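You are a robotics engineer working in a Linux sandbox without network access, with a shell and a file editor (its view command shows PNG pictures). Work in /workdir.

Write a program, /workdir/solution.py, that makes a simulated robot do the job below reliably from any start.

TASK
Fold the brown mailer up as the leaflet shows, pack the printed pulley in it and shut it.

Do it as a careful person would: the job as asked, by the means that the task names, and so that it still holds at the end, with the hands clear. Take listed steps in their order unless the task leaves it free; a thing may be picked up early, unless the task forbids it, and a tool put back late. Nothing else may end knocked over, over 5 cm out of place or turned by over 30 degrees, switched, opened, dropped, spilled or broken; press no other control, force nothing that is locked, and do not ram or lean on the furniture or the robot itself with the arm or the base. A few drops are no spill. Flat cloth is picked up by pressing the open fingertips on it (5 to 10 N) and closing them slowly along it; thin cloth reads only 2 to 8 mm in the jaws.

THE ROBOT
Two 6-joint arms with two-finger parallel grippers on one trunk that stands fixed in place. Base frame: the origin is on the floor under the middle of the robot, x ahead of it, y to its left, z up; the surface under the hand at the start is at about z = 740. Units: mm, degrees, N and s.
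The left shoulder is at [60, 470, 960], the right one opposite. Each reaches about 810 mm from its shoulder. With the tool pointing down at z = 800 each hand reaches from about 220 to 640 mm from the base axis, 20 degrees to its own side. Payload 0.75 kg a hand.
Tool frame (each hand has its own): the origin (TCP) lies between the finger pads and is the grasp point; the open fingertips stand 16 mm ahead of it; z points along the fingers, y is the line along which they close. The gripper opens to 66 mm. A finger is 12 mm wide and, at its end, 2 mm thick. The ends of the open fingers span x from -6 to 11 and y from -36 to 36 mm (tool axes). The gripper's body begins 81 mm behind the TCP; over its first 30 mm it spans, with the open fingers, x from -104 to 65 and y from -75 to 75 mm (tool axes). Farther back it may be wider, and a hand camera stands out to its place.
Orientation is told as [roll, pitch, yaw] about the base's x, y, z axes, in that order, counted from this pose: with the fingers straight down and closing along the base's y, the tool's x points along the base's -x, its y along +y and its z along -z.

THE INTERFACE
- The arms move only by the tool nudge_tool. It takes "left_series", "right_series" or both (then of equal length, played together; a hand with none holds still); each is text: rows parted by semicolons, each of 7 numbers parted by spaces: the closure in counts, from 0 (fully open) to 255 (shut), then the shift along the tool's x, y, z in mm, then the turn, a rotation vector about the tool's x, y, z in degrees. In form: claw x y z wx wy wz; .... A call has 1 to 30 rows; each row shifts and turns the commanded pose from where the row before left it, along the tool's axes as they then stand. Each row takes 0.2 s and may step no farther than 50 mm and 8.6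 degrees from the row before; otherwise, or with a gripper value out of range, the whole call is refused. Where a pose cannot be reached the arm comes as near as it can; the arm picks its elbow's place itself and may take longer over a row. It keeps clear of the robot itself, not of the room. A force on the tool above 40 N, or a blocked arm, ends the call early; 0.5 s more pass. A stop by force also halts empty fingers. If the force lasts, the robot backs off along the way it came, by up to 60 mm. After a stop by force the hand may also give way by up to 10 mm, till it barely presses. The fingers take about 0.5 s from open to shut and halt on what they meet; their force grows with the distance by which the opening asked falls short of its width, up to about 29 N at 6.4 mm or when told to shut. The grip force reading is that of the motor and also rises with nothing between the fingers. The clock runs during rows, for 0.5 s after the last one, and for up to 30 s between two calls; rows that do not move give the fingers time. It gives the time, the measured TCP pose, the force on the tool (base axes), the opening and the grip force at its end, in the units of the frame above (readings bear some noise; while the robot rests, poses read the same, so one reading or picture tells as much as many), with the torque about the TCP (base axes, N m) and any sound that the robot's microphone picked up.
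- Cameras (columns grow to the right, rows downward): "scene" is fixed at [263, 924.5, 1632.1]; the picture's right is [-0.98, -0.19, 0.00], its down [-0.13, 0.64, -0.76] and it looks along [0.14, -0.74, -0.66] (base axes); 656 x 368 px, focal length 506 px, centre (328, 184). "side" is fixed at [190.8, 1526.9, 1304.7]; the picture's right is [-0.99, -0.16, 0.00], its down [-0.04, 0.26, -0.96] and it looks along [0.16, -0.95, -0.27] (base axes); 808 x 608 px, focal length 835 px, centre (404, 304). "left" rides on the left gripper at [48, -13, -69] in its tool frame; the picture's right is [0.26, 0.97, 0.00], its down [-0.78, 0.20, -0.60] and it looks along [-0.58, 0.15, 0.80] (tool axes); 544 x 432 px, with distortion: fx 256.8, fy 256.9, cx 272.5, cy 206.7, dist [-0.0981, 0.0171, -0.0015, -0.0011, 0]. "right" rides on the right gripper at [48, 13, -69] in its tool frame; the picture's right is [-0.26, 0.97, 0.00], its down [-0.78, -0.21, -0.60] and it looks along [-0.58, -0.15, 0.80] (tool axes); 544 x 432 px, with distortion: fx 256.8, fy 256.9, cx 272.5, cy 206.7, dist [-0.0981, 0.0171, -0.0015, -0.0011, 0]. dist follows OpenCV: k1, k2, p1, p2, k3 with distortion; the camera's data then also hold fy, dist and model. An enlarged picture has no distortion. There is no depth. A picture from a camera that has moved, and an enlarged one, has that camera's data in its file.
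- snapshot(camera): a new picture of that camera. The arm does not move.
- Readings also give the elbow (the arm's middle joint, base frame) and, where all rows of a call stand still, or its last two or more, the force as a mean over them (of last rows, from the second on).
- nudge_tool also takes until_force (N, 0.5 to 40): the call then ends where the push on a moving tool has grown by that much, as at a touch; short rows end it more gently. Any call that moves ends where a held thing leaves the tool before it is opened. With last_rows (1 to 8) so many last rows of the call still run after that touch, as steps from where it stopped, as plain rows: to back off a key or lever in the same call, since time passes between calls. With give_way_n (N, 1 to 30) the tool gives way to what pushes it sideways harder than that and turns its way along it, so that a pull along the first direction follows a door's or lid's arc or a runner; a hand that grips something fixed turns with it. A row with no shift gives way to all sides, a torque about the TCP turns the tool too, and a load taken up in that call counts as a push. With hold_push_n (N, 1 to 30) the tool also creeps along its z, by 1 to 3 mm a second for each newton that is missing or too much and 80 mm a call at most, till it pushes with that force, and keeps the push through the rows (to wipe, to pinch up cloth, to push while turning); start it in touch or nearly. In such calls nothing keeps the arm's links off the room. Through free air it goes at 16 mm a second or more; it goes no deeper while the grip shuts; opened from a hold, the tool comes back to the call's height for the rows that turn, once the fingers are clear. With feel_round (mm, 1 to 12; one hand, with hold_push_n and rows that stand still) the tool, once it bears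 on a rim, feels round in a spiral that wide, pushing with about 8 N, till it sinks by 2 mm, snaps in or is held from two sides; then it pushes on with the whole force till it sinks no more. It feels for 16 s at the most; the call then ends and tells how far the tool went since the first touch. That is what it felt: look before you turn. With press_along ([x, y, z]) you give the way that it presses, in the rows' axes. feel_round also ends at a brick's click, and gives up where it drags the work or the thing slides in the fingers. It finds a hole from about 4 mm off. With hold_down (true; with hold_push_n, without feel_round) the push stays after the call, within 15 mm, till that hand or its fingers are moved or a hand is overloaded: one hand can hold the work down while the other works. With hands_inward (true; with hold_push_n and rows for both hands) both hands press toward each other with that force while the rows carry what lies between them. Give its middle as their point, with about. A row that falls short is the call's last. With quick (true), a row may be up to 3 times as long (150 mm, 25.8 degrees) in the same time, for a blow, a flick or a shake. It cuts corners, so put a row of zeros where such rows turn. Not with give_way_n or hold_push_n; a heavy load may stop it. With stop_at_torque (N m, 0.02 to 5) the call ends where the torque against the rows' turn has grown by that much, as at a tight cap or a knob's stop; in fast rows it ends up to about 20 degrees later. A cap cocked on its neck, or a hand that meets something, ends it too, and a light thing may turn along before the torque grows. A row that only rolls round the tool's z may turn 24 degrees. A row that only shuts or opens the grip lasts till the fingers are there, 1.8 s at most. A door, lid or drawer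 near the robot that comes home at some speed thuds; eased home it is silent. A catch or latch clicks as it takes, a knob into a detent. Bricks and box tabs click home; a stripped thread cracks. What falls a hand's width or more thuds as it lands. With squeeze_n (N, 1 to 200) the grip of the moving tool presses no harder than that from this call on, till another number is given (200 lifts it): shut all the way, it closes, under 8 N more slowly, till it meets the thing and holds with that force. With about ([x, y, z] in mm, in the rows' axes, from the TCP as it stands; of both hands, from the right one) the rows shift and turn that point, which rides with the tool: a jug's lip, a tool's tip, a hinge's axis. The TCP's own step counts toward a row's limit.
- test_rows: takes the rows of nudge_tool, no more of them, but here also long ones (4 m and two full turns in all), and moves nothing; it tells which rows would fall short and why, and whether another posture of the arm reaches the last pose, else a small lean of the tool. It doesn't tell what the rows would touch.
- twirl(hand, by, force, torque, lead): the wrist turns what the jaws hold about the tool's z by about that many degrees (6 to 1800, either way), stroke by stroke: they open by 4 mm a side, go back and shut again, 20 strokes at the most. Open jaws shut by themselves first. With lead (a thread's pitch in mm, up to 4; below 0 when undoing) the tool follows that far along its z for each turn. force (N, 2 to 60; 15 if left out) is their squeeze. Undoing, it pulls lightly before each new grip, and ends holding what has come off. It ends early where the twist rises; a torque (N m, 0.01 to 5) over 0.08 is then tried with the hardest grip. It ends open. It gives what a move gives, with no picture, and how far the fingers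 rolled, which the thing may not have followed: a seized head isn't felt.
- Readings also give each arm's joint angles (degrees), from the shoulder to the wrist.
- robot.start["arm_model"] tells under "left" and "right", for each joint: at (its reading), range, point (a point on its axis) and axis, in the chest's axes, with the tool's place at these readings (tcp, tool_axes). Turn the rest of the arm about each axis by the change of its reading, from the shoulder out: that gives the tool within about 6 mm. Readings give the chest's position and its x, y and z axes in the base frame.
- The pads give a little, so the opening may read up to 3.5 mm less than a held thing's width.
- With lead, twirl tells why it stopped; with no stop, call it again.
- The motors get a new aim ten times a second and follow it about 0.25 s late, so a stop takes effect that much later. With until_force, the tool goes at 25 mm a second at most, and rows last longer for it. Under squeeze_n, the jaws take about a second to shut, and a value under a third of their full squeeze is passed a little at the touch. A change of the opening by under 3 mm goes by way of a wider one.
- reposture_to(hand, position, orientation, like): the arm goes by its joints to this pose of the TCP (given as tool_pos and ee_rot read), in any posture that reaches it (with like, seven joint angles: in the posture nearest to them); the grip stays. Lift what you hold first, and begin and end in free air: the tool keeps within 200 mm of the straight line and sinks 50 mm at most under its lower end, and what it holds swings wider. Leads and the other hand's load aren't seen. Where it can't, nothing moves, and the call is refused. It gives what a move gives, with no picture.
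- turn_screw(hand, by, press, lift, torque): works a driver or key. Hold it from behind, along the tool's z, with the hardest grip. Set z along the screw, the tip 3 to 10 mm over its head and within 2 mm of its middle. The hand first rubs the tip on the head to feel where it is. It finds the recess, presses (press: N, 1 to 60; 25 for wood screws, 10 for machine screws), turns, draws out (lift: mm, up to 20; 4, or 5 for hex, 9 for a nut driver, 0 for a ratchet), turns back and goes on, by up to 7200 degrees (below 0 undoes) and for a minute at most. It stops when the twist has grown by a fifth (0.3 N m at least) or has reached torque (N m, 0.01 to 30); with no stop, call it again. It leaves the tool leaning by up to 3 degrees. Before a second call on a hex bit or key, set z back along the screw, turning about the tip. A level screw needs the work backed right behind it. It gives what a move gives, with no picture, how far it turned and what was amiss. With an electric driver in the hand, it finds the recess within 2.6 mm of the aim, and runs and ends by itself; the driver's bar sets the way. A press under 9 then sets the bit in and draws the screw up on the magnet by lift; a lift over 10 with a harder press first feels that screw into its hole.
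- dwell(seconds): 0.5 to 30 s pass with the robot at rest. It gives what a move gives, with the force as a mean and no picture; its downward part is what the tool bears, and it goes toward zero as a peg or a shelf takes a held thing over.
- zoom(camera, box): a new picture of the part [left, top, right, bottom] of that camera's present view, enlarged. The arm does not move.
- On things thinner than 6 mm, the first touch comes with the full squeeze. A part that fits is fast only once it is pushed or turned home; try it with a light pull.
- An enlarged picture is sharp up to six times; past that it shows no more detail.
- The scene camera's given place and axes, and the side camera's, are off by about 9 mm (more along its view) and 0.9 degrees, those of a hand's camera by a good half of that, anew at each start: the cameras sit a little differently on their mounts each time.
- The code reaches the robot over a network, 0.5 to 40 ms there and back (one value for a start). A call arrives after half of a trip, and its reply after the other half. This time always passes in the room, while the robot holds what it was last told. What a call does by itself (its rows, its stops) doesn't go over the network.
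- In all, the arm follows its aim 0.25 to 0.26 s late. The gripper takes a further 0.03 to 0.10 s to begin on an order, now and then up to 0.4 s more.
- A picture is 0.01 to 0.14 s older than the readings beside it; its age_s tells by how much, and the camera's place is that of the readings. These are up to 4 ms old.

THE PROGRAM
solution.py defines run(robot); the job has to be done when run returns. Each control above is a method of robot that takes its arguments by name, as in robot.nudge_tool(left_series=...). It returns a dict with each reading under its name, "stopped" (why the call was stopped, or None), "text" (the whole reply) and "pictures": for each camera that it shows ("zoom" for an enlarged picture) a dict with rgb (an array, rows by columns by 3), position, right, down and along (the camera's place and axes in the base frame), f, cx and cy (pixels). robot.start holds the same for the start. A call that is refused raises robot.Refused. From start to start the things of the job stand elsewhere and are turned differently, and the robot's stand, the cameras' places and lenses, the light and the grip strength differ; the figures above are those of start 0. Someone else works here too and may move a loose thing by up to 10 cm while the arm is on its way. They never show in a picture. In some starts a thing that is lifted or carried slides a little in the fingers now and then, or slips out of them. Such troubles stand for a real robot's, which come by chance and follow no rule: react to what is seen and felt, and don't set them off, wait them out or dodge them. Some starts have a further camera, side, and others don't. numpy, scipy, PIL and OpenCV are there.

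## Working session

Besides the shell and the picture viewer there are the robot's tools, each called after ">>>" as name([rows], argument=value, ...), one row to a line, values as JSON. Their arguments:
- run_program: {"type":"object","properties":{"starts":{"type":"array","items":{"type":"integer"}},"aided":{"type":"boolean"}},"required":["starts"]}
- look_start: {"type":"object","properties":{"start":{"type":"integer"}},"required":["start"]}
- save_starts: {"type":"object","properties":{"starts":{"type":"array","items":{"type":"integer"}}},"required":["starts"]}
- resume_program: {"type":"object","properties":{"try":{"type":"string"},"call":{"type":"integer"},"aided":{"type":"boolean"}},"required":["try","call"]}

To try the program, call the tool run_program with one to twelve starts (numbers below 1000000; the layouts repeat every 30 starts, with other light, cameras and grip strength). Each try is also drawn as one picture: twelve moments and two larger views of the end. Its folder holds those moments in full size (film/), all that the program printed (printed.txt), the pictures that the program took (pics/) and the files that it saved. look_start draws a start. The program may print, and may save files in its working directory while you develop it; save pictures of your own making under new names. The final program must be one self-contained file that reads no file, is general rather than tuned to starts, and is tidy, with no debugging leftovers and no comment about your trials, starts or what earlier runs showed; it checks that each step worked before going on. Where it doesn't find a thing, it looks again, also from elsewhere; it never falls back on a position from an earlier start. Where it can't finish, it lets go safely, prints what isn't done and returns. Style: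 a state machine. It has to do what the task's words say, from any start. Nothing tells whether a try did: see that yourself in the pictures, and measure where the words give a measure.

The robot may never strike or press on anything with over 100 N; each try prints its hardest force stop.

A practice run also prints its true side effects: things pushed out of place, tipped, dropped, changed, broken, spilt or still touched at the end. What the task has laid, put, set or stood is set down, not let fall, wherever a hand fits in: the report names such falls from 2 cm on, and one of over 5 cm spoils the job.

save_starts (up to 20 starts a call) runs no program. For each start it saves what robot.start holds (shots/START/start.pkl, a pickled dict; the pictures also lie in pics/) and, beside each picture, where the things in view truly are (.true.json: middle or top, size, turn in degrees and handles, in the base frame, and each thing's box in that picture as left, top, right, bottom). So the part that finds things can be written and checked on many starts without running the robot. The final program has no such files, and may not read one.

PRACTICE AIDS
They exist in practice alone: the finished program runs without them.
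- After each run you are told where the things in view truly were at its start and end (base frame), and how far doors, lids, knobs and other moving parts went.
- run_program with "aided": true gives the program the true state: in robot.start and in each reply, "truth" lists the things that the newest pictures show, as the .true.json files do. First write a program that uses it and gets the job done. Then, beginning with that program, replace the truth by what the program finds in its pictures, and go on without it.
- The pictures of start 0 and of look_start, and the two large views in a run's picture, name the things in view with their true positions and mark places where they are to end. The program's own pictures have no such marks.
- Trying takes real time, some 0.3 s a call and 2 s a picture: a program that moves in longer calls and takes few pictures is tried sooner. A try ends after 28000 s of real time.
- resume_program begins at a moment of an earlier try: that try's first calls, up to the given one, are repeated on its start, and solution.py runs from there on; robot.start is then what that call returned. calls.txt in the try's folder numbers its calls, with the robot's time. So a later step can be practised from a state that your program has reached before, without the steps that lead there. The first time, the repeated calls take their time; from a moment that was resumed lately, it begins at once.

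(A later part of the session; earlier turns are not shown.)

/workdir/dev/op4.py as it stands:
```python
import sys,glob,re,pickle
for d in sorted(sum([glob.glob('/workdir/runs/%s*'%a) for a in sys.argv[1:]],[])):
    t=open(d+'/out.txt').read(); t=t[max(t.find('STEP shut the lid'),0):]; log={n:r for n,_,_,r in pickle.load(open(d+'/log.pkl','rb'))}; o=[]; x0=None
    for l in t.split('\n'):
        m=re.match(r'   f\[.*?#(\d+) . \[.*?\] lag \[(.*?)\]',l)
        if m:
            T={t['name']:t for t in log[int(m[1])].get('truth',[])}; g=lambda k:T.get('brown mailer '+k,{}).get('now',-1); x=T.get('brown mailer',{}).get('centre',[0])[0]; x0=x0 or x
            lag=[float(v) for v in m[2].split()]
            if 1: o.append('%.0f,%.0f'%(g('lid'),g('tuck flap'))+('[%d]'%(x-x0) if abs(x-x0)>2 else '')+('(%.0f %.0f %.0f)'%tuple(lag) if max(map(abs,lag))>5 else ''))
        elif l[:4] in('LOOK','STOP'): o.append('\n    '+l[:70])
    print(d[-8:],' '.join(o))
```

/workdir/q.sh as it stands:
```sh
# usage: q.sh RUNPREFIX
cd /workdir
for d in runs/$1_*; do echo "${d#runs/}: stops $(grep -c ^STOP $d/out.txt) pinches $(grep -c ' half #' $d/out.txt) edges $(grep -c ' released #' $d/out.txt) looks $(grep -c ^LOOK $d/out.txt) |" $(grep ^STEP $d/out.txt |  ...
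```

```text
truly, at the end (base frame, mm): brown mailer middle [367.0, -14.0, 741.0], turned -94.0 degrees; printed pulley middle [375.0, -16.0, 755.0], turned -135.0 degrees; brown mailer inside top [371.0, -14.0, 743.0], turned -94.0 degrees; brown mailer left wall top middle [373.0, 71.0, 795.0], turned to 87.2 degrees (shut 90.0, open 0.0); brown mailer right wall top middle [361.0, -99.0, 794.0], turned to 92.8 degrees (shut 90.0, open 0.0); brown mailer left front ear middle [342.0, 73.0, 767.0], turned to 89.5 degrees (shut 90.0, open 0.0); brown mailer left lid wing middle [373.0, 62.0, 773.0], turned to 92.4 degrees (shut 90.0, open 0.0); brown mailer left outer wall middle [373.0, 74.0, 768.0], turned to 89.5 degrees (shut 90.0, open 0.0); brown mailer right front ear middle [330.0, -97.0, 767.0], turned to 89.5 degrees (shut 90.0, open 0.0); brown mailer left inner wall middle [373.0, 67.0, 769.0], turned to 92.0 degrees (shut 90.0, open 0.0); brown mailer right outer wall middle [361.0, -102.0, 768.0], turned to 89.5 degrees (shut 90.0, open 0.0); brown mailer right lid wing middle [362.0, -90.0, 773.0], turned to 91.5 degrees (shut 90.0, open 0.0); brown mailer right inner wall middle [361.0, -95.0, 768.0], turned to 86.4 degrees (shut 90.0, open 0.0); brown mailer left back ear middle [403.0, 69.0, 766.0], turned to 89.5 degrees (shut 90.0, open 0.0); brown mailer right back ear middle [391.0, -101.0, 766.0], turned to 89.5 degrees (shut 90.0, open 0.0); brown mailer lid middle [367.0, -14.0, 792.0], turned to 91.0 degrees (shut 90.0, open 0.0)
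truly, parts that move: brown mailer left inner wall turns from 90 (shut) to 0 (open) degrees: 0 at the start, 0 to 109.1 on the way, 92 at the end; brown mailer left wall top turns from 90 (shut) to 0 (open) degrees: 0 at the start, -0.9 to 98.6 on the way, 87.2 at the end; brown mailer right outer wall turns from 90 (shut) to 0 (open) degrees: -0 at the start, -0.1 to 90.5 on the way, 89.5 at the end; brown mailer left back ear turns from 90 (shut) to 0 (open) degrees: 0 at the start, -27.8 to 146.2 on the way, 89.5 at the end; brown mailer right wall top turns from 90 (shut) to 0 (open) degrees: 0 at the start, -0.9 to 98.7 on the way, 92.8 at the end; brown mailer right back ear turns from 90 (shut) to 0 (open) degrees: 0 at the start, -27.8 to 143.3 on the way, 89.5 at the end; brown mailer right front ear turns from 90 (shut) to 0 (open) degrees: -0 at the start, -26.6 to 148.6 on the way, 89.5 at the end; brown mailer right inner wall turns from 90 (shut) to 0 (open) degrees: 0 at the start, 0 to 110.2 on the way, 86.4 at the end

start 160: the program ran to its end; ended at 937 s after 450 calls; force stops 0; side effects: none; picture: runs/080_start160/film.png
truly, at the start (base frame, mm): brown mailer middle [298.0, 44.0, 741.0], turned -87.0 degrees; printed pulley middle [494.0, 281.0, 756.0], turned 41.0 degrees; brown mailer inside top [302.0, 45.0, 743.0], turned -87.0 degrees; order tray middle [494.0, 281.0, 745.0], turned 41.0 degrees; brown mailer right outer wall middle [305.0, -71.0, 741.0], turned to -0.0 degrees (shut 90.0, open 0.0); brown mailer right front ear middle [226.0, -69.0, 741.0], turned to -0.0 degrees (shut 90.0, open 0.0); brown mailer right wall top middle [307.0, -100.0, 741.0], turned to 0.0 degrees (shut 90.0, open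 0.0); brown mailer right inner wall middle [309.0, -130.0, 741.0], turned to 0.0 degrees (shut 90.0, open 0.0); brown mailer front wall middle [218.0, 40.0, 741.0], turned to -0.0 degrees (shut 90.0, open 0.0); brown mailer right back ear middle [384.0, -59.0, 741.0], turned to 0.0 degrees (shut 90.0, open 0.0); brown mailer left inner wall middle [288.0, 218.0, 741.0], turned to 0.0 degrees (shut 90.0, open 0.0); brown mailer back wall middle [379.0, 49.0, 741.0], turned to -0.0 degrees (shut 90.0, open 0.0); brown mailer left wall top middle [290.0, 189.0, 741.0], turned to 0.0 degrees (shut 90.0, open 0.0); brown mailer left back ear middle [371.0, 157.0, 741.0], turned to 0.0 degrees (shut 90.0, open 0.0); brown mailer left lid wing middle [453.0, 150.0, 741.0], turned to 0.0 degrees (shut 90.0, open 0.0); brown mailer right lid wing middle [464.0, -42.0, 741.0], turned to 0.0 degrees (shut 90.0, open 0.0)
truly, at the end (base frame, mm): brown mailer middle [363.0, -14.0, 741.0], turned -93.0 degrees; printed pulley middle [369.0, -16.0, 755.0], turned -57.0 degrees; brown mailer inside top [367.0, -14.0, 743.0], turned -93.0 degrees; brown mailer left wall top middle [367.0, 71.0, 795.0], turned to 88.5 degrees (shut 90.0, open 0.0); brown mailer right wall top middle [359.0, -99.0, 794.0], turned to 92.8 degrees (shut 90.0, open 0.0); brown mailer left front ear middle [336.0, 73.0, 767.0], turned to 89.5 degrees (shut 90.0, open 0.0); brown mailer right front ear middle [328.0, -97.0, 767.0], turned to 89.5 degrees (shut 90.0, open 0.0); brown mailer left lid wing middle [367.0, 63.0, 773.0], turned to 91.3 degrees (shut 90.0, open 0.0); brown mailer left outer wall middle [367.0, 75.0, 768.0], turned to 89.5 degrees (shut 90.0, open 0.0); brown mailer left inner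 wall middle [367.0, 68.0, 769.0], turned to 90.7 degrees (shut 90.0, open 0.0); brown mailer right lid wing middle [359.0, -90.0, 773.0], turned to 91.5 degrees (shut 90.0, open 0.0); brown mailer right outer wall middle [359.0, -102.0, 768.0], turned to 89.5 degrees (shut 90.0, open 0.0); brown mailer right inner wall middle [359.0, -95.0, 768.0], turned to 86.4 degrees (shut 90.0, open 0.0); brown mailer left back ear middle [397.0, 70.0, 766.0], turned to 89.5 degrees (shut 90.0, open 0.0); brown mailer right back ear middle [389.0, -100.0, 766.0], turned to 89.5 degrees (shut 90.0, open 0.0); brown mailer lid middle [363.0, -14.0, 792.0], turned to 91.0 degrees (shut 90.0, open 0.0)
truly, parts that move: brown mailer right outer wall turns from 90 (shut) to 0 (open) degrees: -0 at the start, -0.1 to 90.5 on the way, 89.5 at the end; brown mailer right front ear turns from 90 (shut) to 0 (open) degrees: -0 at the start, -12.9 to 146.2 on the way, 89.5 at the end; brown mailer right wall top turns from 90 (shut) to 0 (open) degrees: 0 at the start, -1.2 to 98.4 on the way, 92.8 at the end; brown mailer right inner wall turns from 90 (shut) to 0 (open) degrees: 0 at the start, 0 to 109.7 on the way, 86.4 at the end; brown mailer front wall turns from 90 (shut) to 0 (open) degrees: -0 at the start, -0 to 140.9 on the way, 88.9 at the end; brown mailer right back ear turns from 90 (shut) to 0 (open) degrees: 0 at the start, -28.8 to 143.1 on the way, 89.5 at the end; brown mailer left inner wall turns from 90 (shut) to 0 (open) degrees: 0 at the start, 0 to 109.1 on the way, 90.7 at the end; brown mailer back wall turns from 90 (shut) to 0 (open) degrees: -0 at the start, -0 to 91.5 on the way, 91.4 at the end

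start 161: the program ran to its end; ended at 988 s after 478 calls; force stops 0; side effects: none; picture: runs/080_start161/film.png
truly, at the start (base frame, mm): brown mailer middle [282.0, 23.0, 741.0], turned -114.0 degrees; printed pulley middle [491.0, 320.0, 756.0], turned -172.0 degrees; brown mailer inside top [286.0, 21.0, 743.0], turned -114.0 degrees; brown mailer left inner wall middle [353.0, 182.0, 741.0], turned to 0.0 degrees (shut 90.0, open 0.0); brown mailer left wall top middle [341.0, 155.0, 741.0], turned to 0.0 degrees (shut 90.0, open 0.0); order tray middle [491.0, 320.0, 745.0], turned -172.0 degrees; brown mailer left outer wall middle [329.0, 128.0, 741.0], turned to -0.0 degrees (shut 90.0, open 0.0); brown mailer left front ear middle [254.0, 154.0, 741.0], turned to -0.0 degrees (shut 90.0, open 0.0); brown mailer left back ear middle [399.0, 90.0, 741.0], turned to 0.0 degrees (shut 90.0, open 0.0); brown mailer right outer wall middle [236.0, -82.0, 741.0], turned to -0.0 degrees (shut 90.0, open 0.0); brown mailer back wall middle [356.0, -10.0, 741.0], turned to -0.0 degrees (shut 90.0, open 0.0); brown mailer right back ear middle [311.0, -108.0, 741.0], turned to 0.0 degrees (shut 90.0, open 0.0); brown mailer right wall top middle [224.0, -110.0, 741.0], turned to 0.0 degrees (shut 90.0, open 0.0); brown mailer front wall middle [209.0, 55.0, 741.0], turned to 0.0 degrees (shut 90.0, open 0.0); brown mailer right front ear middle [166.0, -44.0, 741.0], turned to -0.0 degrees (shut 90.0, open 0.0); brown mailer right inner wall middle [212.0, -137.0, 741.0], turned to 0.0 degrees (shut 90.0, open 0.0)
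truly, at the end (base frame, mm): brown mailer middle [358.0, -12.0, 741.0], turned -98.0 degrees; printed pulley middle [367.0, -16.0, 755.0], turned 96.0 degrees; brown mailer inside top [361.0, -13.0, 743.0], turned -98.0 degrees; brown mailer left wall top middle [370.0, 72.0, 795.0], turned to 86.7 degrees (shut 90.0, open 0.0); brown mailer right wall top middle [345.0, -97.0, 794.0], turned to 93.5 degrees (shut 90.0, open 0.0); brown mailer left front ear middle [339.0, 76.0, 767.0], turned to 89.5 degrees (shut 90.0, open 0.0); brown mailer left lid wing middle [368.0, 63.0, 773.0], turned to 92.6 degrees (shut 90.0, open 0.0); brown mailer left outer wall middle [370.0, 75.0, 768.0], turned to 89.5 degrees (shut 90.0, open 0.0); brown mailer left inner wall middle [369.0, 68.0, 769.0], turned to 92.5 degrees (shut 90.0, open 0.0); brown mailer right front ear middle [315.0, -92.0, 767.0], turned to 89.5 degrees (shut 90.0, open 0.0); brown mailer right outer wall middle [345.0, -100.0, 768.0], turned to 89.5 degrees (shut 90.0, open 0.0); brown mailer right lid wing middle [347.0, -88.0, 773.0], turned to 91.8 degrees (shut 90.0, open 0.0); brown mailer right inner wall middle [346.0, -93.0, 768.0], turned to 85.7 degrees (shut 90.0, open 0.0); brown mailer left back ear middle [399.0, 68.0, 766.0], turned to 89.5 degrees (shut 90.0, open 0.0); brown mailer right back ear middle [375.0, -101.0, 766.0], turned to 89.5 degrees (shut 90.0, open 0.0); brown mailer lid middle [358.0, -12.0, 792.0], turned to 91.0 degrees (shut 90.0, open 0.0)
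truly, parts that move: brown mailer left inner wall turns from 90 (shut) to 0 (open) degrees: 0 at the start, 0 to 110.1 on the way, 92.5 at the end; brown mailer left wall top turns from 90 (shut) to 0 (open) degrees: 0 at the start, -1 to 93.5 on the way, 86.7 at the end; brown mailer left outer wall turns from 90 (shut) to 0 (open) degrees: -0 at the start, -1.3 to 90.5 on the way, 89.5 at the end; brown mailer left front ear turns from 90 (shut) to 0 (open) degrees: -0 at the start, -16.5 to 151.7 on the way, 89.5 at the end; brown mailer left back ear turns from 90 (shut) to 0 (open) degrees: 0 at the start, -28.8 to 142.9 on the way, 89.5 at the end; brown mailer right outer wall turns from 90 (shut) to 0 (open) degrees: -0 at the start, -0.1 to 90.5 on the way, 89.5 at the end; brown mailer back wall turns from 90 (shut) to 0 (open) degrees: -0 at the start, -0 to 91.5 on the way, 91.4 at the end; brown mailer right back ear turns from 90 (shut) to 0 (open) degrees: 0 at the start, -27.9 to 142.4 on the way, 89.5 at the end

start 162: the program ran to its end; ended at 993 s after 495 calls; force stops 0; side effects: none; picture: runs/080_start162/film.png
truly, at the start (base frame, mm): brown mailer middle [352.0, 64.0, 741.0], turned -81.0 degrees; printed pulley middle [443.0, 292.0, 756.0], turned -129.0 degrees; brown mailer inside top [356.0, 65.0, 743.0], turned -81.0 degrees; order tray middle [443.0, 292.0, 745.0], turned -129.0 degrees; brown mailer left inner wall middle [325.0, 236.0, 741.0], turned to 0.0 degrees (shut 90.0, open 0.0); brown mailer left wall top middle [330.0, 207.0, 741.0], turned to 0.0 degrees (shut 90.0, open 0.0); brown mailer left back ear middle [413.0, 183.0, 741.0], turned to 0.0 degrees (shut 90.0, open 0.0);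 brown mailer left outer wall middle [334.0, 178.0, 741.0], turned to -0.0 degrees (shut 90.0, open 0.0); brown mailer right front ear middle [291.0, -55.0, 741.0], turned to -0.0 degrees (shut 90.0, open 0.0); brown mailer left lid wing middle [496.0, 184.0, 741.0], turned to 0.0 degrees (shut 90.0, open 0.0); brown mailer left front ear middle [257.0, 159.0, 741.0], turned to -0.0 degrees (shut 90.0, open 0.0); brown mailer right outer wall middle [370.0, -50.0, 741.0], turned to -0.0 degrees (shut 90.0, open 0.0); brown mailer right wall top middle [375.0, -79.0, 741.0], turned to 0.0 degrees (shut 90.0, open 0.0); brown mailer front wall middle [273.0, 52.0, 741.0], turned to 0.0 degrees (shut 90.0, open 0.0); brown mailer right inner wall middle [379.0, -108.0, 741.0], turned to 0.0 degrees (shut 90.0, open 0.0); brown mailer right back ear middle [447.0, -31.0, 741.0], turned to 0.0 degrees (shut 90.0, open 0.0)
truly, at the end (base frame, mm): brown mailer middle [371.0, -20.0, 741.0], turned -89.0 degrees; printed pulley middle [377.0, -22.0, 755.0], turned 139.0 degrees; brown mailer inside top [375.0, -20.0, 743.0], turned -89.0 degrees; brown mailer left wall top middle [370.0, 65.0, 795.0], turned to 86.0 degrees (shut 90.0, open 0.0); brown mailer right wall top middle [372.0, -105.0, 794.0], turned to 92.8 degrees (shut 90.0, open 0.0); brown mailer left front ear middle [339.0, 65.0, 767.0], turned to 89.5 degrees (shut 90.0, open 0.0); brown mailer left outer wall middle [370.0, 68.0, 768.0], turned to 89.5 degrees (shut 90.0, open 0.0); brown mailer left lid wing middle [370.0, 56.0, 773.0], turned to 92.6 degrees (shut 90.0, open 0.0); brown mailer left inner wall middle [370.0, 61.0, 769.0], turned to 93.2 degrees (shut 90.0, open 0.0); brown mailer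 right front ear middle [341.0, -106.0, 767.0], turned to 89.5 degrees (shut 90.0, open 0.0); brown mailer right lid wing middle [372.0, -97.0, 773.0], turned to 91.0 degrees (shut 90.0, open 0.0); brown mailer right outer wall middle [372.0, -109.0, 768.0], turned to 89.5 degrees (shut 90.0, open 0.0); brown mailer left back ear middle [400.0, 65.0, 766.0], turned to 89.5 degrees (shut 90.0, open 0.0); brown mailer right inner wall middle [372.0, -102.0, 768.0], turned to 86.4 degrees (shut 90.0, open 0.0); brown mailer right back ear middle [402.0, -105.0, 766.0], turned to 89.5 degrees (shut 90.0, open 0.0); brown mailer lid middle [371.0, -20.0, 792.0], turned to 91.0 degrees (shut 90.0, open 0.0)
truly, parts that move: brown mailer left inner wall turns from 90 (shut) to 0 (open) degrees: 0 at the start, 0 to 109.6 on the way, 93.2 at the end; brown mailer left wall top turns from 90 (shut) to 0 (open) degrees: 0 at the start, -1 to 98.9 on the way, 86 at the end; brown mailer left back ear turns from 90 (shut) to 0 (open) degrees: 0 at the start, -32 to 145.2 on the way, 89.5 at the end; brown mailer left outer wall turns from 90 (shut) to 0 (open) degrees: -0 at the start, -0.7 to 90.5 on the way, 89.5 at the end; brown mailer right front ear turns from 90 (shut) to 0 (open) degrees: -0 at the start, -10.8 to 146.7 on the way, 89.5 at the end; brown mailer left lid wing turns from 90 (shut) to 0 (open) degrees: 0 at the start, 0 to 155.3 on the way, 92.6 at the end; brown mailer left front ear turns from 90 (shut) to 0 (open) degrees: -0 at the start, -13.2 to 144.7 on the way, 89.5 at the end; brown mailer right outer wall turns from 90 (shut) to 0 (open) degrees: -0 at the start, -0.1 to 90.5 on the way, 89.5 at the end

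start 163: the program ran to its end; ended at 970 s after 460 calls; force stops 0; side effects: none; picture: runs/080_start163/film.png
truly, at the start (base frame, mm): brown mailer middle [365.0, -38.0, 741.0], turned -92.0 degrees; printed pulley middle [452.0, 311.0, 756.0], turned 83.0 degrees; brown mailer inside top [369.0, -38.0, 743.0], turned -92.0 degrees; brown mailer left inner wall middle [373.0, 136.0, 741.0], turned to 0.0 degrees (shut 90.0, open 0.0); order tray middle [452.0, 311.0, 745.0], turned 83.0 degrees; brown mailer left wall top middle [371.0, 107.0, 741.0], turned to 0.0 degrees (shut 90.0, open 0.0); brown mailer left outer wall middle [370.0, 77.0, 741.0], turned to -0.0 degrees (shut 90.0, open 0.0); brown mailer left front ear middle [291.0, 74.0, 741.0], turned to -0.0 degrees (shut 90.0, open 0.0); brown mailer left back ear middle [449.0, 67.0, 741.0], turned to 0.0 degrees (shut 90.0, open 0.0); brown mailer right front ear middle [282.0, -143.0, 741.0], turned to -0.0 degrees (shut 90.0, open 0.0); brown mailer front wall middle [285.0, -34.0, 741.0], turned to 0.0 degrees (shut 90.0, open 0.0); brown mailer right outer wall middle [361.0, -153.0, 741.0], turned to -0.0 degrees (shut 90.0, open 0.0); brown mailer right wall top middle [360.0, -182.0, 741.0], turned to 0.0 degrees (shut 90.0, open 0.0); brown mailer right inner wall middle [358.0, -212.0, 741.0], turned to 0.0 degrees (shut 90.0, open 0.0); brown mailer left lid wing middle [530.0, 52.0, 741.0], turned to 0.0 degrees (shut 90.0, open 0.0); brown mailer right back ear middle [440.0, -149.0, 741.0], turned to 0.0 degrees (shut 90.0, open 0.0)
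truly, at the end (base frame, mm): brown mailer middle [374.0, -23.0, 741.0], turned -92.0 degrees; printed pulley middle [385.0, -25.0, 755.0], turned -3.0 degrees; brown mailer inside top [378.0, -23.0, 743.0], turned -92.0 degrees; brown mailer left wall top middle [377.0, 62.0, 795.0], turned to 88.3 degrees (shut 90.0, open 0.0); brown mailer right wall top middle [371.0, -108.0, 794.0], turned to 92.9 degrees (shut 90.0, open 0.0); brown mailer right front ear middle [340.0, -107.0, 767.0], turned to 89.5 degrees (shut 90.0, open 0.0); brown mailer left front ear middle [346.0, 64.0, 767.0], turned to 89.5 degrees (shut 90.0, open 0.0); brown mailer left outer wall middle [377.0, 66.0, 768.0], turned to 89.5 degrees (shut 90.0, open 0.0); brown mailer left lid wing middle [377.0, 53.0, 773.0], turned to 92.9 degrees (shut 90.0, open 0.0); brown mailer right lid wing middle [371.0, -99.0, 773.0], turned to 91.5 degrees (shut 90.0, open 0.0); brown mailer right outer wall middle [371.0, -111.0, 768.0], turned to 89.5 degrees (shut 90.0, open 0.0); brown mailer left inner wall middle [377.0, 59.0, 769.0], turned to 90.9 degrees (shut 90.0, open 0.0); brown mailer right inner wall middle [371.0, -104.0, 768.0], turned to 86.4 degrees (shut 90.0, open 0.0); brown mailer left back ear middle [407.0, 61.0, 766.0], turned to 89.5 degrees (shut 90.0, open 0.0); brown mailer right back ear middle [401.0, -109.0, 766.0], turned to 89.5 degrees (shut 90.0, open 0.0); brown mailer lid middle [374.0, -23.0, 792.0], turned to 91.0 degrees (shut 90.0, open 0.0)
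truly, parts that move: brown mailer left inner wall turns from 90 (shut) to 0 (open) degrees: 0 at the start, 0 to 109.9 on the way, 90.9 at the end; brown mailer left wall top turns from 90 (shut) to 0 (open) degrees: 0 at the start, -1 to 97.6 on the way, 88.3 at the end; brown mailer left outer wall turns from 90 (shut) to 0 (open) degrees: -0 at the start, -1.2 to 90.5 on the way, 89.5 at the end; brown mailer left front ear turns from 90 (shut) to 0 (open) degrees: -0 at the start, -15.8 to 147.2 on the way, 89.5 at the end; brown mailer left back ear turns from 90 (shut) to 0 (open) degrees: 0 at the start, -26.7 to 143.5 on the way, 89.5 at the end; brown mailer right front ear turns from 90 (shut) to 0 (open) degrees: -0 at the start, -13.3 to 146.8 on the way, 89.5 at the end; brown mailer front wall turns from 90 (shut) to 0 (open) degrees: 0 at the start, 0 to 141.1 on the way, 88.9 at the end; brown mailer right outer wall turns from 90 (shut) to 0 (open) degrees: -0 at the start, -0.1 to 90.5 on the way, 89.5 at the end
```

```bash
cd /workdir/dev; sh ../q.sh 080; python3 op4.py 080
```

```text
080_start150: stops 2 pinches 2 edges 4 looks 16 | 2 move the mailer within reach | 1
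080_start151: stops 0 pinches 2 edges 2 looks 15 | | 1
080_start152: stops 2 pinches 2 edges 2 looks 15 | | 1
080_start153: stops 2 pinches 2 edges 5 looks 15 | | 1
080_start156: stops 2 pinches 5 edges 2 looks 16 | 2 move the mailer within reach | 1
080_start159: stops 2 pinches 3 edges 2 looks 15 | | 1
080_start160: stops 2 pinches 2 edges 2 looks 15 | | 1
080_start161: stops 2 pinches 7 edges 2 looks 16 | 2 move the mailer within reach | 1
080_start162: stops 2 pinches 10 edges 2 looks 15 | | 1
080_start163: stops 2 pinches 6 edges 2 looks 15 | | 1
start150 14,58 16,83 18,86 20,92(1 1 -7) 15,108 12,118 13,122 16,124 20,128 26,128 33,129 40,129 46,127 53,125 60,123 71,120 77,100 82,97 83,96 88,92 91,88 
    LOOK #486 0.99 (368 -20 -5) lid=96 flap=84 | err [-0.5 1.2 0.0] lid=96
start151 10,56 12,74 14,90 15,99 15,106 10,116 12,118 14,120 18,122 24,123 30,124 37,124 44,123 50,122 56,122 62,121 73,102 79,98 81,98 83,96 88,92 
    LOOK #443 1.00 (386 -11 -6) lid=98 flap=90 | err [0.5 -0.4 -0.1] lid=9
start152 11,55 12,74 16,81 18,96 17,101 11,112 13,115 16,117 19,119 24,121 32,121 38,122 47,125 53,125 60,125 63,128(-7 -4 -1) 68,112(-9 -4 -0) 79,99[-3] 80,98[-3](6 3 0) 84,95[-3] 88,91[-3] 
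    LOOK #437 1.00 (371 -17 -3) lid=94 flap=90 | err [0.5 0.6 -0.4] 
start153 16,56 15,61(-6 -0 -9) 19,81 20,93 19,102 18,110 22,118 20,124 21,125 24,126 29,126 36,127 42,126 48,124 54,122 64,119 74,102 78,99 80,98(6 4 -1) 84,95 88,92 
    LOOK #465 1.00 (393 -23 -2) lid=93 flap=96 | err [-0.5 0.7 0.9] 
start156 10,49 12,73 14,84 16,99 12,112 8,116 12,118 13,120 17,121 24,121 32,122 39,123 46,123 53,123 59,122 63,124 72,106(-6 -5 2) 80,98 81,97 84,95 88,92 
    LOOK #466 1.00 (369 -7 -8) lid=91 flap=91 | err [-0.3 0.8 -0.7] 
start159 11,60 14,71 14,83 15,96 16,108 9,117 12,117 14,120 18,122 24,123 31,123 38,124 44,123 51,120 57,120 64,121 71,108(-7 -3 1) 80,98 81,97 84,95 88,92 
    LOOK #455 1.00 (368 -11 -4) lid=94 flap=90 | err [0.0 1.1 0.2] 
start160 10,58 12,75 16,85 17,98 12,111 9,117 11,119 14,123 17,126 23,126 29,127 36,127 43,127 49,124 55,122 65,119 74,101 78,99 80,98 84,95 88,91 
    LOOK #448 0.99 (373 -18 -3) lid=91 flap=90 | err [0.9 0.4 0.4] 
start161 11,59 14,70 16,85 17,97 17,104 11,116 13,116 14,120 18,121 26,121 33,122 40,122 47,122 54,121 60,121 63,124 73,106(-6 -4 1) 81,98 82,97 84,95 89,91 
    LOOK #476 1.00 (359 -11 -8) lid=100 flap=90 | err [0.4 1.3 -0.3] lid=1
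start162 10,56 10,73 15,85 15,92 16,101 11,111 14,117 16,119 19,120 26,120 32,121 38,121 45,121 50,118 57,118 63,123 70,113[-4](-8 -3 2) 80,98[-5](2 -4 7) 81,98[-5](8 3 1) 83,96[-5] 87,92[-5] 
    LOOK #493 1.01 (368 -16 1) lid=92 flap=90 | err [-0.0 0.4 -0.4] 
start163 13,58 14,62(-4 -2 -8) 16,78(-0 1 -8) 18,98 15,108 11,115 14,118 16,119 18,122 24,123 30,124 37,126 46,126 53,125 58,124 64,124 69,118[-6](-8 -4 1) 81,98[-7](2 -4 8) 82,97[-7](8 4 2) 84,95[-7] 86,93[-7] 
    LOOK #458 0.99 (374 -21 -1) lid=92 flap=90 | err [0.5 1.5 0.9] 
```

```bash
cd /workdir/dev; mkdir -p old/v62; cp p*.py old/v62; python3 fin.py /workdir/solution.py; grep -h ^STOP ../runs/080_start162/out.txt; sed -n '/STEP roll the left/,/STEP fold the .* wing/p' ../runs/080_start162/out.txt | grep -vE "^   f\[|anchored" | cut -c1-125 | head -90
```

```text
unused top set()
unused attrs set()
unused methods set()
1667 lines
STOP stopped in row 4 (left hand): the held thing left the tool; 
STOP stopped in row 4 (right hand): the held thing left the tool;
STEP roll the left side
   grip 2 #230 R [-55 -45 33] lag [0.6 -1.5 -1.1] F=89 lid=4
   tilted #232 L [-8 222 12] lag [-4 -0.0 -2.4] R [-47 -47 56] lag [-0.8 -0.4 -0.2] box 388,-16,-5 t11 F=87 B=87 ro=4
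   down #234 L [-10 191 9] lag [-2.1 -1.0 -1.9] R [-52 -47 33] lag [-1.8 0.5 -1.0] box 386,-20,-5 t0 F=90 lo=10 lt=6 li=5 ro=
   low #247 L [-14 72 12] lag [-0.4 1.0 -5] lbe=91 li=47
   half #248 [-14 82 6] o 14.5 Fz 0 [89.3, 72.5, 100.8] [386.0, -19.0, 741.0]
STOP stopped in row 4 (left hand): the held thing left the tool; 
   pinched #253 [-13 84 18] o 8.2 Fz 0 [89.9, 70.6, 109.6] [383.0, -20.0, 742.0]
   dragged #255 [-12 83 16] o 8.2 Fz 13 [89.9, 71.8, 108.4] [384.0, -21.0, 741.0]
   half #256 [-12 83 8] o 14.5 Fz 2 [89.7, 74.2, 104.7] [384.0, -21.0, 741.0]
   pinched #258 [-19 85 13] o 8.2 Fz 0 [89.7, 76.8, 103.6] [381.0, -18.0, 742.0]
   dragged #260 [-18 84 11] o 8.2 Fz 11 [89.7, 77.8, 102.5] [381.0, -19.0, 741.0]
   half #261 [-14 83 6] o 14.5 Fz 2 [89.6, 77.8, 101.2] [381.0, -19.0, 741.0]
   pinched #263 [-18 84 14] o 8.2 Fz 0 [89.7, 77.8, 102.5] [380.0, -19.0, 742.0]
   dragged #265 [-17 83 13] o 8.2 Fz 12 [89.7, 79.1, 101.4] [380.0, -19.0, 741.0]
   half #266 [-13 83 7] o 14.5 Fz 1 [89.6, 79.0, 100.1] [380.0, -19.0, 741.0]
   pinched #268 [-18 84 13] o 8.2 Fz -0 [89.7, 79.0, 101.4] [380.0, -19.0, 742.0]
   dragged #270 [-17 83 12] o 8.2 Fz 11 [89.7, 79.9, 100.5] [379.0, -19.0, 741.0]
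  # 271 heard click, click
  # 271 heard: click, click
   half #271 [-14 82 7] o 14.5 Fz 2 [89.5, 80.6, 98.5] [379.0, -19.0, 741.0]
   pinched #273 [-18 85 13] o 8.6 Fz 0 [89.6, 80.8, 99.6] [379.0, -18.0, 742.0]
   dragged #275 [-17 84 12] o 8.2 Fz 12 [89.8, 80.8, 99.6] [379.0, -19.0, 741.0]
   open #276 [-17 84 12] o 36.3 Fz 1 [89.5, 80.7, 98.4] [379.0, -19.0, 741.0]
   side #277 [-21 111 82] o 36.3 Fz -1 [89.5, 80.7, 98.4] [379.0, -19.0, 741.0]
   home #287 [-12 84 56] o 0.0 Fz 16 [89.5, 88.2, 92.3] [379.0, -19.0, 742.0]
   home #294 [-12 83 56] o 0.0 Fz 17 [89.5, 89.0, 91.4] [378.0, -19.0, 742.0]
   rim #296 [-45 109 83] o 0.0 Fz -2 [89.4, 87.8, 91.4] [378.0, -19.0, 741.0]
LOOK #300 0.98 (375 -15 -3) lo=90 lt=99 li=88 | err [-0.1 0.2 0.2] 
STEP roll the right side
   grip 1.7 #304 L [-54 48 32] lag [-0.2 -1.2 0.4] box 378,-19,-3 t0 lbe=89 lt=88 li=91
   tilted #306 L [-47 48 54] lag [-0.1 -1.2 2.7] R [-11 -224 9] lag [-0.9 1.7 0.6] box 381,-22,-2 t9 
   down #308 L [-52 49 31] lag [-2.2 -2.3 1.3] R [-12 -191 6] lag [0.1 1.4 0.6] box 381,-17,-2 t0 ro=10 rt=6 ri=6
   low #321 R [-16 -72 7] lag [1.7 -1.1 -0.3] ri=50
   half #322 [-15 -81 7] o 14.5 Fz -1 [89.4, 71.7, 102.5] [379.0, -18.0, 741.0]
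STOP stopped in row 4 (right hand): the held thing left the tool;
   pinched #327 [-14 -86 15] o 8.2 Fz -0 [90.0, 69.8, 110.2] [378.0, -19.0, 742.0]
   dragged #329 [-12 -85 14] o 8.2 Fz 15 [90.2, 70.8, 109.3] [378.0, -18.0, 741.0]
   half #330 [-11 -83 7] o 14.5 Fz 2 [89.8, 69.6, 108.8] [378.0, -18.0, 741.0]
   pinched #332 [-17 -86 14] o 8.2 Fz 0 [90.0, 70.0, 110.1] [377.0, -20.0, 742.0]
   dragged #334 [-17 -87 13] o 8.2 Fz 18 [90.4, 72.0, 108.2] [377.0, -20.0, 741.0]
   half #335 [-14 -84 5] o 14.5 Fz 1 [89.7, 73.7, 105.2] [377.0, -20.0, 741.0]
   pinched #337 [-17 -87 15] o 8.2 Fz 0 [89.8, 74.7, 105.5] [377.0, -20.0, 742.0]
   dragged #339 [-17 -87 15] o 8.2 Fz 18 [90.4, 76.3, 104.0] [377.0, -20.0, 741.0]
   half #340 [-13 -85 6] o 14.5 Fz 1 [89.6, 76.1, 102.9] [377.0, -20.0, 741.0]
   pinched #342 [-15 -87 15] o 8.2 Fz 1 [89.7, 76.9, 103.4] [377.0, -20.0, 742.0]
   dragged #344 [-15 -87 14] o 8.2 Fz 17 [90.0, 78.1, 102.3] [377.0, -20.0, 741.0]
   half #345 [-13 -85 6] o 14.5 Fz 2 [89.6, 77.8, 101.2] [377.0, -20.0, 741.0]
   pinched #347 [-16 -88 15] o 8.2 Fz -0 [89.7, 78.2, 102.2] [376.0, -21.0, 742.0]
  # 349 heard click, click
  # 349 heard: click, click
   dragged #349 [-16 -88 14] o 8.2 Fz 17 [90.2, 79.7, 100.8] [376.0, -21.0, 741.0]
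   open #350 [-15 -87 7] o 36.3 Fz 3 [89.5, 79.5, 99.6] [376.0, -21.0, 741.0]
   side #351 [-21 -110 85] o 36.3 Fz -2 [89.5, 79.5, 99.6] [376.0, -21.0, 741.0]
   home #361 [-11 -86 56] o 0.0 Fz 16 [89.5, 88.7, 91.8] [377.0, -21.0, 743.0]
   home #366 [-13 -83 56] o 0.0 Fz 18 [89.5, 90.6, 89.9] [377.0, -22.0, 743.0]
   rim #368 [-44 -111 84] o 0.0 Fz -2 [89.4, 89.7, 89.6] [376.0, -23.0, 741.0]
LOOK #372 0.98 (374 -19 -3) lfe=90 lt=90 ro=89 rt=99 ri=88 | err [0.9 0.0 -0.5] 
STEP fold the right wing
```

```bash
cd /workdir; a=$(grep -n 'return \[a\[seen\]' solution.py | cut -d: -f1); b=$(grep -n '^# -* the job' solution.py | cut -d: -f1); sed -n "$((a+1)),${b}p" solution.py
```

```text
# ---------------------------------------------------------------- cameras

class View:
    """A picture with its lens; pos and rot are the camera's place and axes."""

    def __init__(self, picture):
        self.rgb = picture["rgb"]
        self.height, self.width = self.rgb.shape[:2]
        self.focal = vec(picture["f"], picture.get("fy", picture["f"]))
        self.centre = vec(picture["cx"], picture["cy"]) - 0.5
        self.dist = np.array(picture.get("dist", np.zeros(5)), float)
        self.pos = np.array(picture["position"], float)
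        self.rot = nearest_rotation(np.column_stack([picture[k] for k in ("right", "down", "along")]))
        self.hand = self.q = None
        smooth = cv2.GaussianBlur(self.rgb.astype(np.float32), (0, 0), 0.7)
        red, green, blue = np.log(smooth + 4).transpose(2, 0, 1)
        self.bright, self.shade = smooth.max(2), (red + green) / 2
        self.green = green - np.maximum(red, blue)
        cool = (red - blue)[(self.bright > 70) & (red < blue + 0.02) & (self.green < 0.1)]
        table = np.median(cool[cool < np.percentile(cool, 20) + 0.12]) if cool.size > 2000 else -0.22
        self.tint = (red - blue - table) / 0.76         # 0 on the blue table, 1 on the brown card
        dark = (self.bright < 75) & (np.abs(cv2.blur(self.tint, (3, 3)) - 0.42) < 0.27)
        self.robot = cv2.dilate(cv2.erode(dark.astype(np.uint8), np.ones((4, 4))), np.ones((11, 11)))
        self.card = np.interp(self.tint, [0.2, 0.7, 0.85], [-1, -0.3, 1]) * (1 - self.robot) * (self.green < 0.1)

    def project(self, points, pose=None):
        pos, rot = pose or (self.pos, self.rot)
        d = (points - pos) @ rot
        depth = np.maximum(d[..., 2], 1e-3)
        x, y = d[..., 0] / depth, d[..., 1] / depth
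        k1, k2, p1, p2, k3 = self.dist
        r2 = np.minimum(x * x + y * y, 4)
        gain = 1 + r2 * (k1 + r2 * (k2 + r2 * k3))
        xs, ys = np.clip(x, -2, 2), np.clip(y, -2, 2)
        bent = np.stack([x * gain + 2 * p1 * xs * ys + p2 * (r2 + 2 * xs * xs),
                         y * gain + p1 * (r2 + 2 * ys * ys) + 2 * p2 * xs * ys], -1)
        return self.centre + self.focal * bent

    def inside(self, px, margin=4):
        return ((px[..., 0] > margin) & (px[..., 0] < self.width - 1 - margin)
                & (px[..., 1] > margin) & (px[..., 1] < self.height - 1 - margin))

    def clear_at(self, px):
        return self.inside(px) & (sample(self.robot, px, 0) == 0)

    def edge_normals(self, points, tangents, pose=None):
        px = self.project(points, pose)
        along = self.project(points + 0.3 * tangents, pose) - px
        normals = np.column_stack([along[:, 1], -along[:, 0]])
        return px, normals / (np.linalg.norm(normals, axis=1, keepdims=True) + 1e-9)


def sample(image, px, order=1):
    return map_coordinates(image, [px[..., 1], px[..., 0]], order=order, mode="nearest")


def find_steps(image, px, normals, reach, low, high):
    """Along each normal, where the picture (clipped to low..high) rises most, and by how much."""
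    s = np.arange(-reach - 1, reach + 1.01, 0.5)
    profile = sample(image, px[:, None] + normals[:, None] * s[:, None])
    clipped = np.clip(profile, low, high)
    rise, slope, s = clipped[:, 4:] - clipped[:, :-4], profile[:, 4:] - profile[:, :-4], s[2:-2]
    best = ((rise + 0.1 * slope) * (1 - 0.4 * np.abs(s) / reach)).argmax(1)
    rows = np.arange(len(px))
    weight = np.maximum(slope - 0.5 * slope[rows, best][:, None], 0) * (np.abs(s - s[best][:, None]) < 2.6)
    offset = (weight * s).sum(1) / (weight.sum(1) + 1e-9)
    return px + normals * offset[:, None], rise[rows, best]


def find_contrast(image, px, normals, reach):
    """Along each normal, where the picture changes most either way, and by how much."""
    s = np.arange(-reach - 1, reach + 1.01, 0.5)
    across = px[:, None] + normals[:, None] * s[:, None]
    profile = sum(sample(image, across + t * normals[:, None, ::-1] * vec(1, -1)) for t in (-2, 0, 2)) / 3
    change = np.abs(profile[:, 4:] - profile[:, :-4])
    return px + normals * s[2:-2][change.argmax(1)][:, None], change.max(1)


def robust(gaps, scale):
    """These gaps, shrunk so that far ones count little in a sum of squares."""
    return np.sign(gaps) * scale * np.sqrt(np.log1p((gaps / scale) ** 2))


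# Edges of one finger that a hand camera sees against the background: ends (tool frame), samples.
FINGER_EDGES = (((8.9, 2.0, 15.5), (19.0, 24.0, -34.5), 14),
                ((-0.9, 0.0, 15.5), (8.9, 0.0, 15.5), 5),
                ((-19.0, 5.06, -34.5), (-0.9, 0.0, 15.5), 14))


def finger_edge_points(opening):
    points, tangents = [], []
    for side in (-1, 1):
        for a, b, count in FINGER_EDGES:
            a, b = np.array(a), np.array(b)
            p = a + (b - a) * ((np.arange(count) + 1.2) / (count + 1.4))[:, None]
            points.append((p + vec(0, opening / 2 - 0.08, 0)) * vec(1, side, 1))
            tangents.append(np.tile(unit(b - a) * vec(side, 1, side), (count, 1)))
    return np.vstack(points), np.vstack(tangents)


def fit_mount(nominal, view, opening):
    """A hand camera's true place in the tool frame, from where it sees its own fingers."""
    x = np.zeros(6)

    def mount(x):
        return nominal[0] + x[:3], nominal[1] @ turn(x[3:])

    def misfit(x):
        return np.r_[((view.project(points[ok], mount(x)) - hits[ok]) * normals[ok]).sum(1),
                     x * vec(0.07, 0.07, 0.07, 0.6, 0.6, 0.6) * reach / 3]

    points, tangents = finger_edge_points(opening)
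    for reach in (45, 30, 20, 12, 6, 4, 3):
        px, normals = view.edge_normals(points, tangents, mount(x))
        hits, rise = find_steps(view.bright, px, normals, reach, 55, 110)
        ok = (rise > 15) & view.inside(px)
        fit = least_squares(misfit, x, loss="cauchy", f_scale=reach / 6)
        x = fit.x
    return mount(x), (np.abs(fit.fun[:-6]) < 0.6).sum() / len(points)


# ---------------------------------------------------------------- finding things

GRID = 4.0
TABLE_GRID = np.array([[(x, y, TABLE_Z) for y in np.arange(-600, 600, GRID)] for x in np.arange(60, 900, GRID)])


def from_above(view, image):
    px = view.project(TABLE_GRID)
    return sample(image.astype(np.float32), px) * view.inside(px)


def find_blank(view, yaws):
    """Roughly where this picture shows the flat blank, and how well (about 1 for all of it)."""
    evidence, found = from_above(view, view.card), []
    offsets = np.stack(np.meshgrid(*[np.arange(-75, 76) * GRID] * 2, indexing="ij"), -1)
    for yaw in yaws:
        shape = (panel_at(offsets @ turn([0, 0, yaw])[:2, :2]) >= 0).astype(np.float32)
        pattern = (2 * shape - cv2.dilate(shape, np.ones((11, 11)))) / shape.sum()
        score = cv2.filter2D(evidence, -1, pattern, borderType=cv2.BORDER_CONSTANT)
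        found.append((vec(*TABLE_GRID.reshape(-1, 3)[score.argmax(), :2], yaw), score.max()))
    return max(found, key=lambda f: f[1])


def match_outline(view, place):
    """Points of the flat blank's outline, where the picture shows them, and the outline's normals there."""
    box, pos, rot = Mailer(place), view.pos, view.rot

    def misfit(x):
        px = view.project(points[ok], (pos + x[:3], turn(x[3:]) @ rot))
        return np.r_[((px - hits[ok]) * normals[ok]).sum(1), x * vec(1, 1, 1, 2, 2, 2) * reach / 50]

    for reach in (20, 12, 7, 4, 3):
        _, flat, points, tangents, outline = box.edges_from(pos)
        px, normals = view.edge_normals(points, tangents, (pos, rot))
        hits, rise = find_steps(-view.tint, px, normals, reach, -1, 0)
        ok = outline & view.inside(px) & (rise > 0.25) & view.clear_at(hits)
        fit = least_squares(misfit, np.zeros(6), loss="cauchy", f_scale=reach / 6)
        pos, rot = pos + fit.x[:3], turn(fit.x[3:]) @ rot
    good = np.abs(fit.fun[:-6]) < 1
    if good.sum() < max(40, 0.6 * len(good)):
        return None
    return flat[ok][good], hits[ok][good], normals[ok][good]


def fit_arm_errors(arms, groups):
    """Fits both arms' errors, and the place of each group of sightings, to the outlines that were seen."""
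    n = len(ERROR_SPREAD)
    spread = np.tile(ERROR_SPREAD, 2)

    def misfit(x):
        parts = [x[:2 * n] / spread * 1.5]
        for place, (_, sightings) in zip(x[2 * n:].reshape(-1, 3), groups):
            rot, shift = Mailer(place).frame("floor")
            for view, (points, hits, normals) in sightings:
                pose = arms[view.hand].camera_pose(view.q, x[HANDS.index(view.hand) * n:][:n])
                parts.append(0.3 * ((view.project(points @ rot.T + shift, pose) - hits) * normals).sum(1))
        return np.concatenate(parts)

    start = np.concatenate([arms[h].errors for h in HANDS] + [place for place, _ in groups])
    fit = least_squares(misfit, start, loss="soft_l1", x_scale=np.r_[spread, np.ones(3 * len(groups))], max_nfev=50)
    for hand, errors in zip(HANDS, fit.x[:2 * n].reshape(2, n)):
        arms[hand].learn(errors)
    for group, place in zip(groups, fit.x[2 * n:].reshape(-1, 3)):
        group[0][:] = place
    return np.sqrt(np.mean(fit.fun[2 * n:] ** 2)) / 0.3


def area_score(views, box):
    """How much card, and how little else, the pictures show where the mailer would be."""
    corners = [c @ rot.T + shift for c, rot, shift in zip(CORNERS, *box.all_frames())]
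    ends, score = np.cumsum([len(c) for c in corners])[:-1], 0
    for view in views:
        mask = np.zeros(view.card.shape, np.uint8)
        for px in np.split(np.clip(view.project(np.vstack(corners)) * 4, -8000, 8000).astype(np.int32), ends):
            cv2.fillPoly(mask, [px], 1, shift=2)
        score += cv2.mean(view.card, mask)[0] * cv2.countNonZero(mask)
    return score / 60


def edge_score(views, box):
    """How many of the edges that the mailer would show are in the pictures, less those that are not."""
    score = 0
    for view in views:
        _, _, points, tangents, outline = box.edges_from(view.pos)
        px, normals = view.edge_normals(points, tangents)
        tint = np.clip([sample(view.tint, px + gap * normals) for gap in (-4, -2, 2, 4)], 0, 1)
        outer = np.interp(tint[1] - tint[2], [0.05, 0.2], [-1, 0])
        inner = np.interp(find_contrast(view.shade, px, normals, 2)[1], [0.03, 0.13], [-0.3, 0.6]) * (tint.min(0) > 0.8)
        score += (np.where(outline, outer, inner) * view.clear_at(px)).sum()
    return score


def search_place(views, box):
    """The place, up to a hand's length from the given one, where the pictures show the mailer."""
    for reach, swing, count in ((125, 30, 5), (25, 16, 2), (10, 6, 2), (4, 2, 1)):
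        steps = np.linspace(-1, 1, 2 * count + 1)
        tried = (Mailer(box.place + vec(x * reach, y * reach, a * swing), box.angles)
                 for x in steps for y in steps for a in np.linspace(-1, 1, 5))
        box = max(tried, key=lambda b: area_score(views, b))
    return box


def search_folds(views, box, names):
    """The angles of these creases that the pictures show; the given ones stay unless others fit better."""
    expected = box.angles

    def score(b):
        surprise = sum(min(abs(b.angles[n] - expected[n]) / 5, 3) for n in names)
        return area_score(views, b) + edge_score(views, b) - surprise

    found = []
    for b in (box, max((box.folded(dict.fromkeys(names, a)) for a in range(0, 91, 10)), key=score)):
        for name in names * min(len(names), 2):
            b = max((b.folded({name: a}) for a in [b.angles[name], *range(-12, 105, 4)]), key=score)
        found.append(b)
    return max(found, key=score)


def refine_mailer(views, box, names):
    """Fits the place and these creases to the edges; also gives the share of the outline that fits."""
    start, x = box, np.zeros(3 + len(names) + 6 * len(views))
    spread = np.r_[30, 30, 15, np.full(len(names), 5.0), np.tile([0.5, 0.5, 0.5, 0.15, 0.15, 0.15], len(views))]

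    def unpack(x):
        angles = {name: start.angles[name] + change for name, change in zip(names, x[3:])}
        cameras = [(v.pos + c[:3], turn(c[3:]) @ v.rot) for v, c in zip(views, x[3 + len(names):].reshape(-1, 6))]
        return Mailer(start.place + x[:3], {**start.angles, **angles}), cameras

    def gaps(x):
        box, cameras = unpack(x)
        rots, shifts = box.all_frames()
        return np.concatenate([
            ((view.project(turned(rots[panel], flat) + shifts[panel], camera) - hits) * normals).sum(1)
            for view, camera, (panel, flat, hits, normals) in zip(views, cameras, matches)])

    for reach in (14, 9, 6, 4, 3):
        box, cameras = unpack(x)
        matches, weights, due = [], [], 1
        for view, camera in zip(views, cameras):
            panel, flat, points, tangents, outline = box.edges_from(camera[0])
            px, normals = view.edge_normals(points, tangents, camera)
            outer, rise = find_steps(-view.tint, px, normals, reach, -1, 0)
            inner, contrast = find_contrast(view.shade, px, normals, min(reach, 4))
            hits = np.where(outline[:, None], outer, inner)
            ok = np.where(outline, rise > 0.2, contrast > 0.1) & view.clear_at(hits)
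            matches.append([a[ok] for a in (panel, flat, hits, normals)])
            weights.append(np.where(outline, 1, 0.3)[ok])
            due += (outline & view.clear_at(px)).sum()
        weights = np.concatenate(weights)
        x = least_squares(lambda x: np.r_[robust(gaps(x), reach / 4) * weights, 1.5 * x / spread],
                          x, x_scale=spread, max_nfev=6).x
    return unpack(x)[0], (np.abs(gaps(x)[weights == 1]) < 2).sum() / max(due, 80)


def find_mailer(views, expected, doubted, locked):
    """The mailer as the pictures show it, and the share of its outline that fits."""
    raised = [n for n in NAMES if expected.frame(n)[0][2, 2] < cosd(3) and n not in doubted + locked]
    found = []
    for attempt in range(4):
        box = search_place(views, found[-1][0] if attempt > 1 else expected) if attempt else expected
        box = refine_mailer(views, box, raised)[0]
        for _ in range(2):
            box, share = refine_mailer(views, search_folds(views, box, doubted), raised + doubted)
            if share > 0.93 and np.linalg.norm(box.place - expected.place) < 3:
                break
        found.append((box, share))
        if share > 0.88:
            break
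    return max(found, key=lambda f: f[1])


PULLEY_RADIUS, PULLEY_HEIGHT, TRAY_FLOOR = 24.0, 24.0, 4.0


def hull_middle(px):
    moments = cv2.moments(cv2.convexHull(px.astype(np.float32)))
    return vec(moments["m10"], moments["m01"]) / (moments["m00"] + 1e-9), moments["m00"]


def find_pulley(view):
    """The middle of the green pulley's underside, if this picture shows the whole of it."""
    green = cv2.morphologyEx((view.green > 0.17).astype(np.uint8), cv2.MORPH_OPEN, np.ones((3, 3)))
    count, labels = cv2.connectedComponents(green)
    rims = np.array([(PULLEY_RADIUS * cosd(a), PULLEY_RADIUS * sind(a), z)
                     for a in range(0, 360, 15) for z in (0, PULLEY_HEIGHT)])
    places = TABLE_GRID[::4, ::4].reshape(-1, 3) + TRAY_FLOOR * UP
    found = []
    for label in range(1, count):
        px = np.argwhere(labels == label)[:, ::-1]
        if len(px) < 40 or not view.inside(px, 1).all():
            continue
        middle, area = hull_middle(px)
        place = places[np.linalg.norm(view.project(places) - middle, axis=1).argmin()]
        for _ in range(4):
            slopes = (view.project(place + np.eye(3)[:2]) - view.project(place)).T
            drawn, drawn_area = hull_middle(view.project(place + rims))
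            place = place + np.r_[np.linalg.lstsq(slopes, middle - drawn, rcond=None)[0], 0]
        found.append((abs(np.log(area / (drawn_area + 1) + 1e-3)), place))
    misfit, place = min(found, key=lambda f: f[0], default=(1, None))
    return place if misfit < 0.22 else None


def room_on_table(views, place):
    """For each cell of the table grid, how far (mm) it lies inside the free part of the table."""
    free = panel_at((TABLE_GRID - Mailer(place).at(0, 0, 0)) @ turn([0, 0, place[2]])) >= 0
    for view in views:
        bare = (np.abs(view.tint) < 0.17) & (view.robot == 0) & (view.green < 0.1)
        free |= from_above(view, cv2.erode(bare.astype(np.uint8), np.ones((2, 2)))) > 0.9
    free = cv2.morphologyEx(free.astype(np.uint8), cv2.MORPH_CLOSE, np.ones((5, 5)))
    return GRID * (cv2.distanceTransform(free, cv2.DIST_L2, 5) - cv2.distanceTransform(1 - free, cv2.DIST_L2, 5))


def lack_of_room(room, points, margin=0):
    return np.maximum(margin - sample(room, (points - TABLE_GRID[0, 0, :2])[..., ::-1] / GRID), 0)


def leading_hand(place):
    """The hand that comes at the front of a mailer in this place more easily."""
    return "left" if place[2] < place[1] / 20 else "right"


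def closer_hand(place):
    return "left" if place[1] > 0 else "right"


def first_work_place(room, pulley):
    """The place where both arms reach the flat blank best and neither it nor the hands meet other things."""
    far_edge, near_edge = EDGE_POINT[EDGE_POINT[:, 0] > 60, :2], EDGE_POINT[EDGE_POINT[:, 0] <= 60, :2]
    pressed = np.array(mirrored([(-30, 155), (76, 141)]))
    low_hands = np.array(mirrored([(-85, 255), (0, 262), (95, 255), (150, 220)]))
    high_hands = np.array(mirrored([(205, 200), (175, 250), (130, 300)]))
    cameras = np.array(mirrored([(-85, 285), (-10, 325), (95, 285)]))
    spots = np.stack(np.meshgrid(np.arange(340, 421, 4), np.arange(-200, 201, 5)), -1).reshape(-1, 1, 2)
    x, y = spots[:, 0].T
    found = []
    for yaw in range(-17, 18, 2):
        axes = turn([0, 0, yaw])[:2, :2].T
        s = np.array([SIDE[leading_hand((0, across, yaw))] for across in y])
        awkward = [(x - 364) / 14, (y + 20) / 45, (s * yaw + 5) / 5, (1 - s) / 2,
                   np.minimum(s * y + 30, 0) / 12, np.maximum(350 + 3 * s * yaw - x, 0) / 5]
        cost = np.square(awkward).sum(0)
        for points, margin, weight in ((far_edge, 6, 0.7), (near_edge, 6, 0.05), (pressed, 10, 0.5)):
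            cost += weight * lack_of_room(room, spots + points @ axes, margin).max(1)
        off_tray = np.linalg.norm(spots + high_hands @ axes - pulley[:2], axis=2) > 100
        cost += 0.1 * (np.minimum(lack_of_room(room, spots + high_hands @ axes), 40) * off_tray).sum(1)
        cost += 0.1 * np.minimum(lack_of_room(room, spots + low_hands @ axes), 30).sum(1)
        cost += 0.15 * np.maximum(50 - np.linalg.norm(spots + cameras @ axes - pulley[:2], axis=2), 0).sum(1)
        found.append((cost.min(), vec(*spots[cost.argmin(), 0], yaw)))
    return min(found, key=lambda f: f[0])[1]


def last_work_place(room, first):
    """The place nearest the middle between the arms to which the box can slide once its walls are up."""
    s = SIDE[closer_hand(first)]
    axes = turn([0, 0, 5 * s])[:2, :2].T
    on_table = np.array([(68, 100), (68, 0), (68, -100), (-40, s * 100), (-54, -s * 58)]) @ axes
    way = np.linspace(first[:2], vec(364, 20 * s), 30)
    free = np.cumsum(lack_of_room(room, way[:, None] + on_table).max(1)) == 0
    return vec(*way[max(free.sum() - 1, 0)], 5 * s)


# ---------------------------------------------------------------- the job
```

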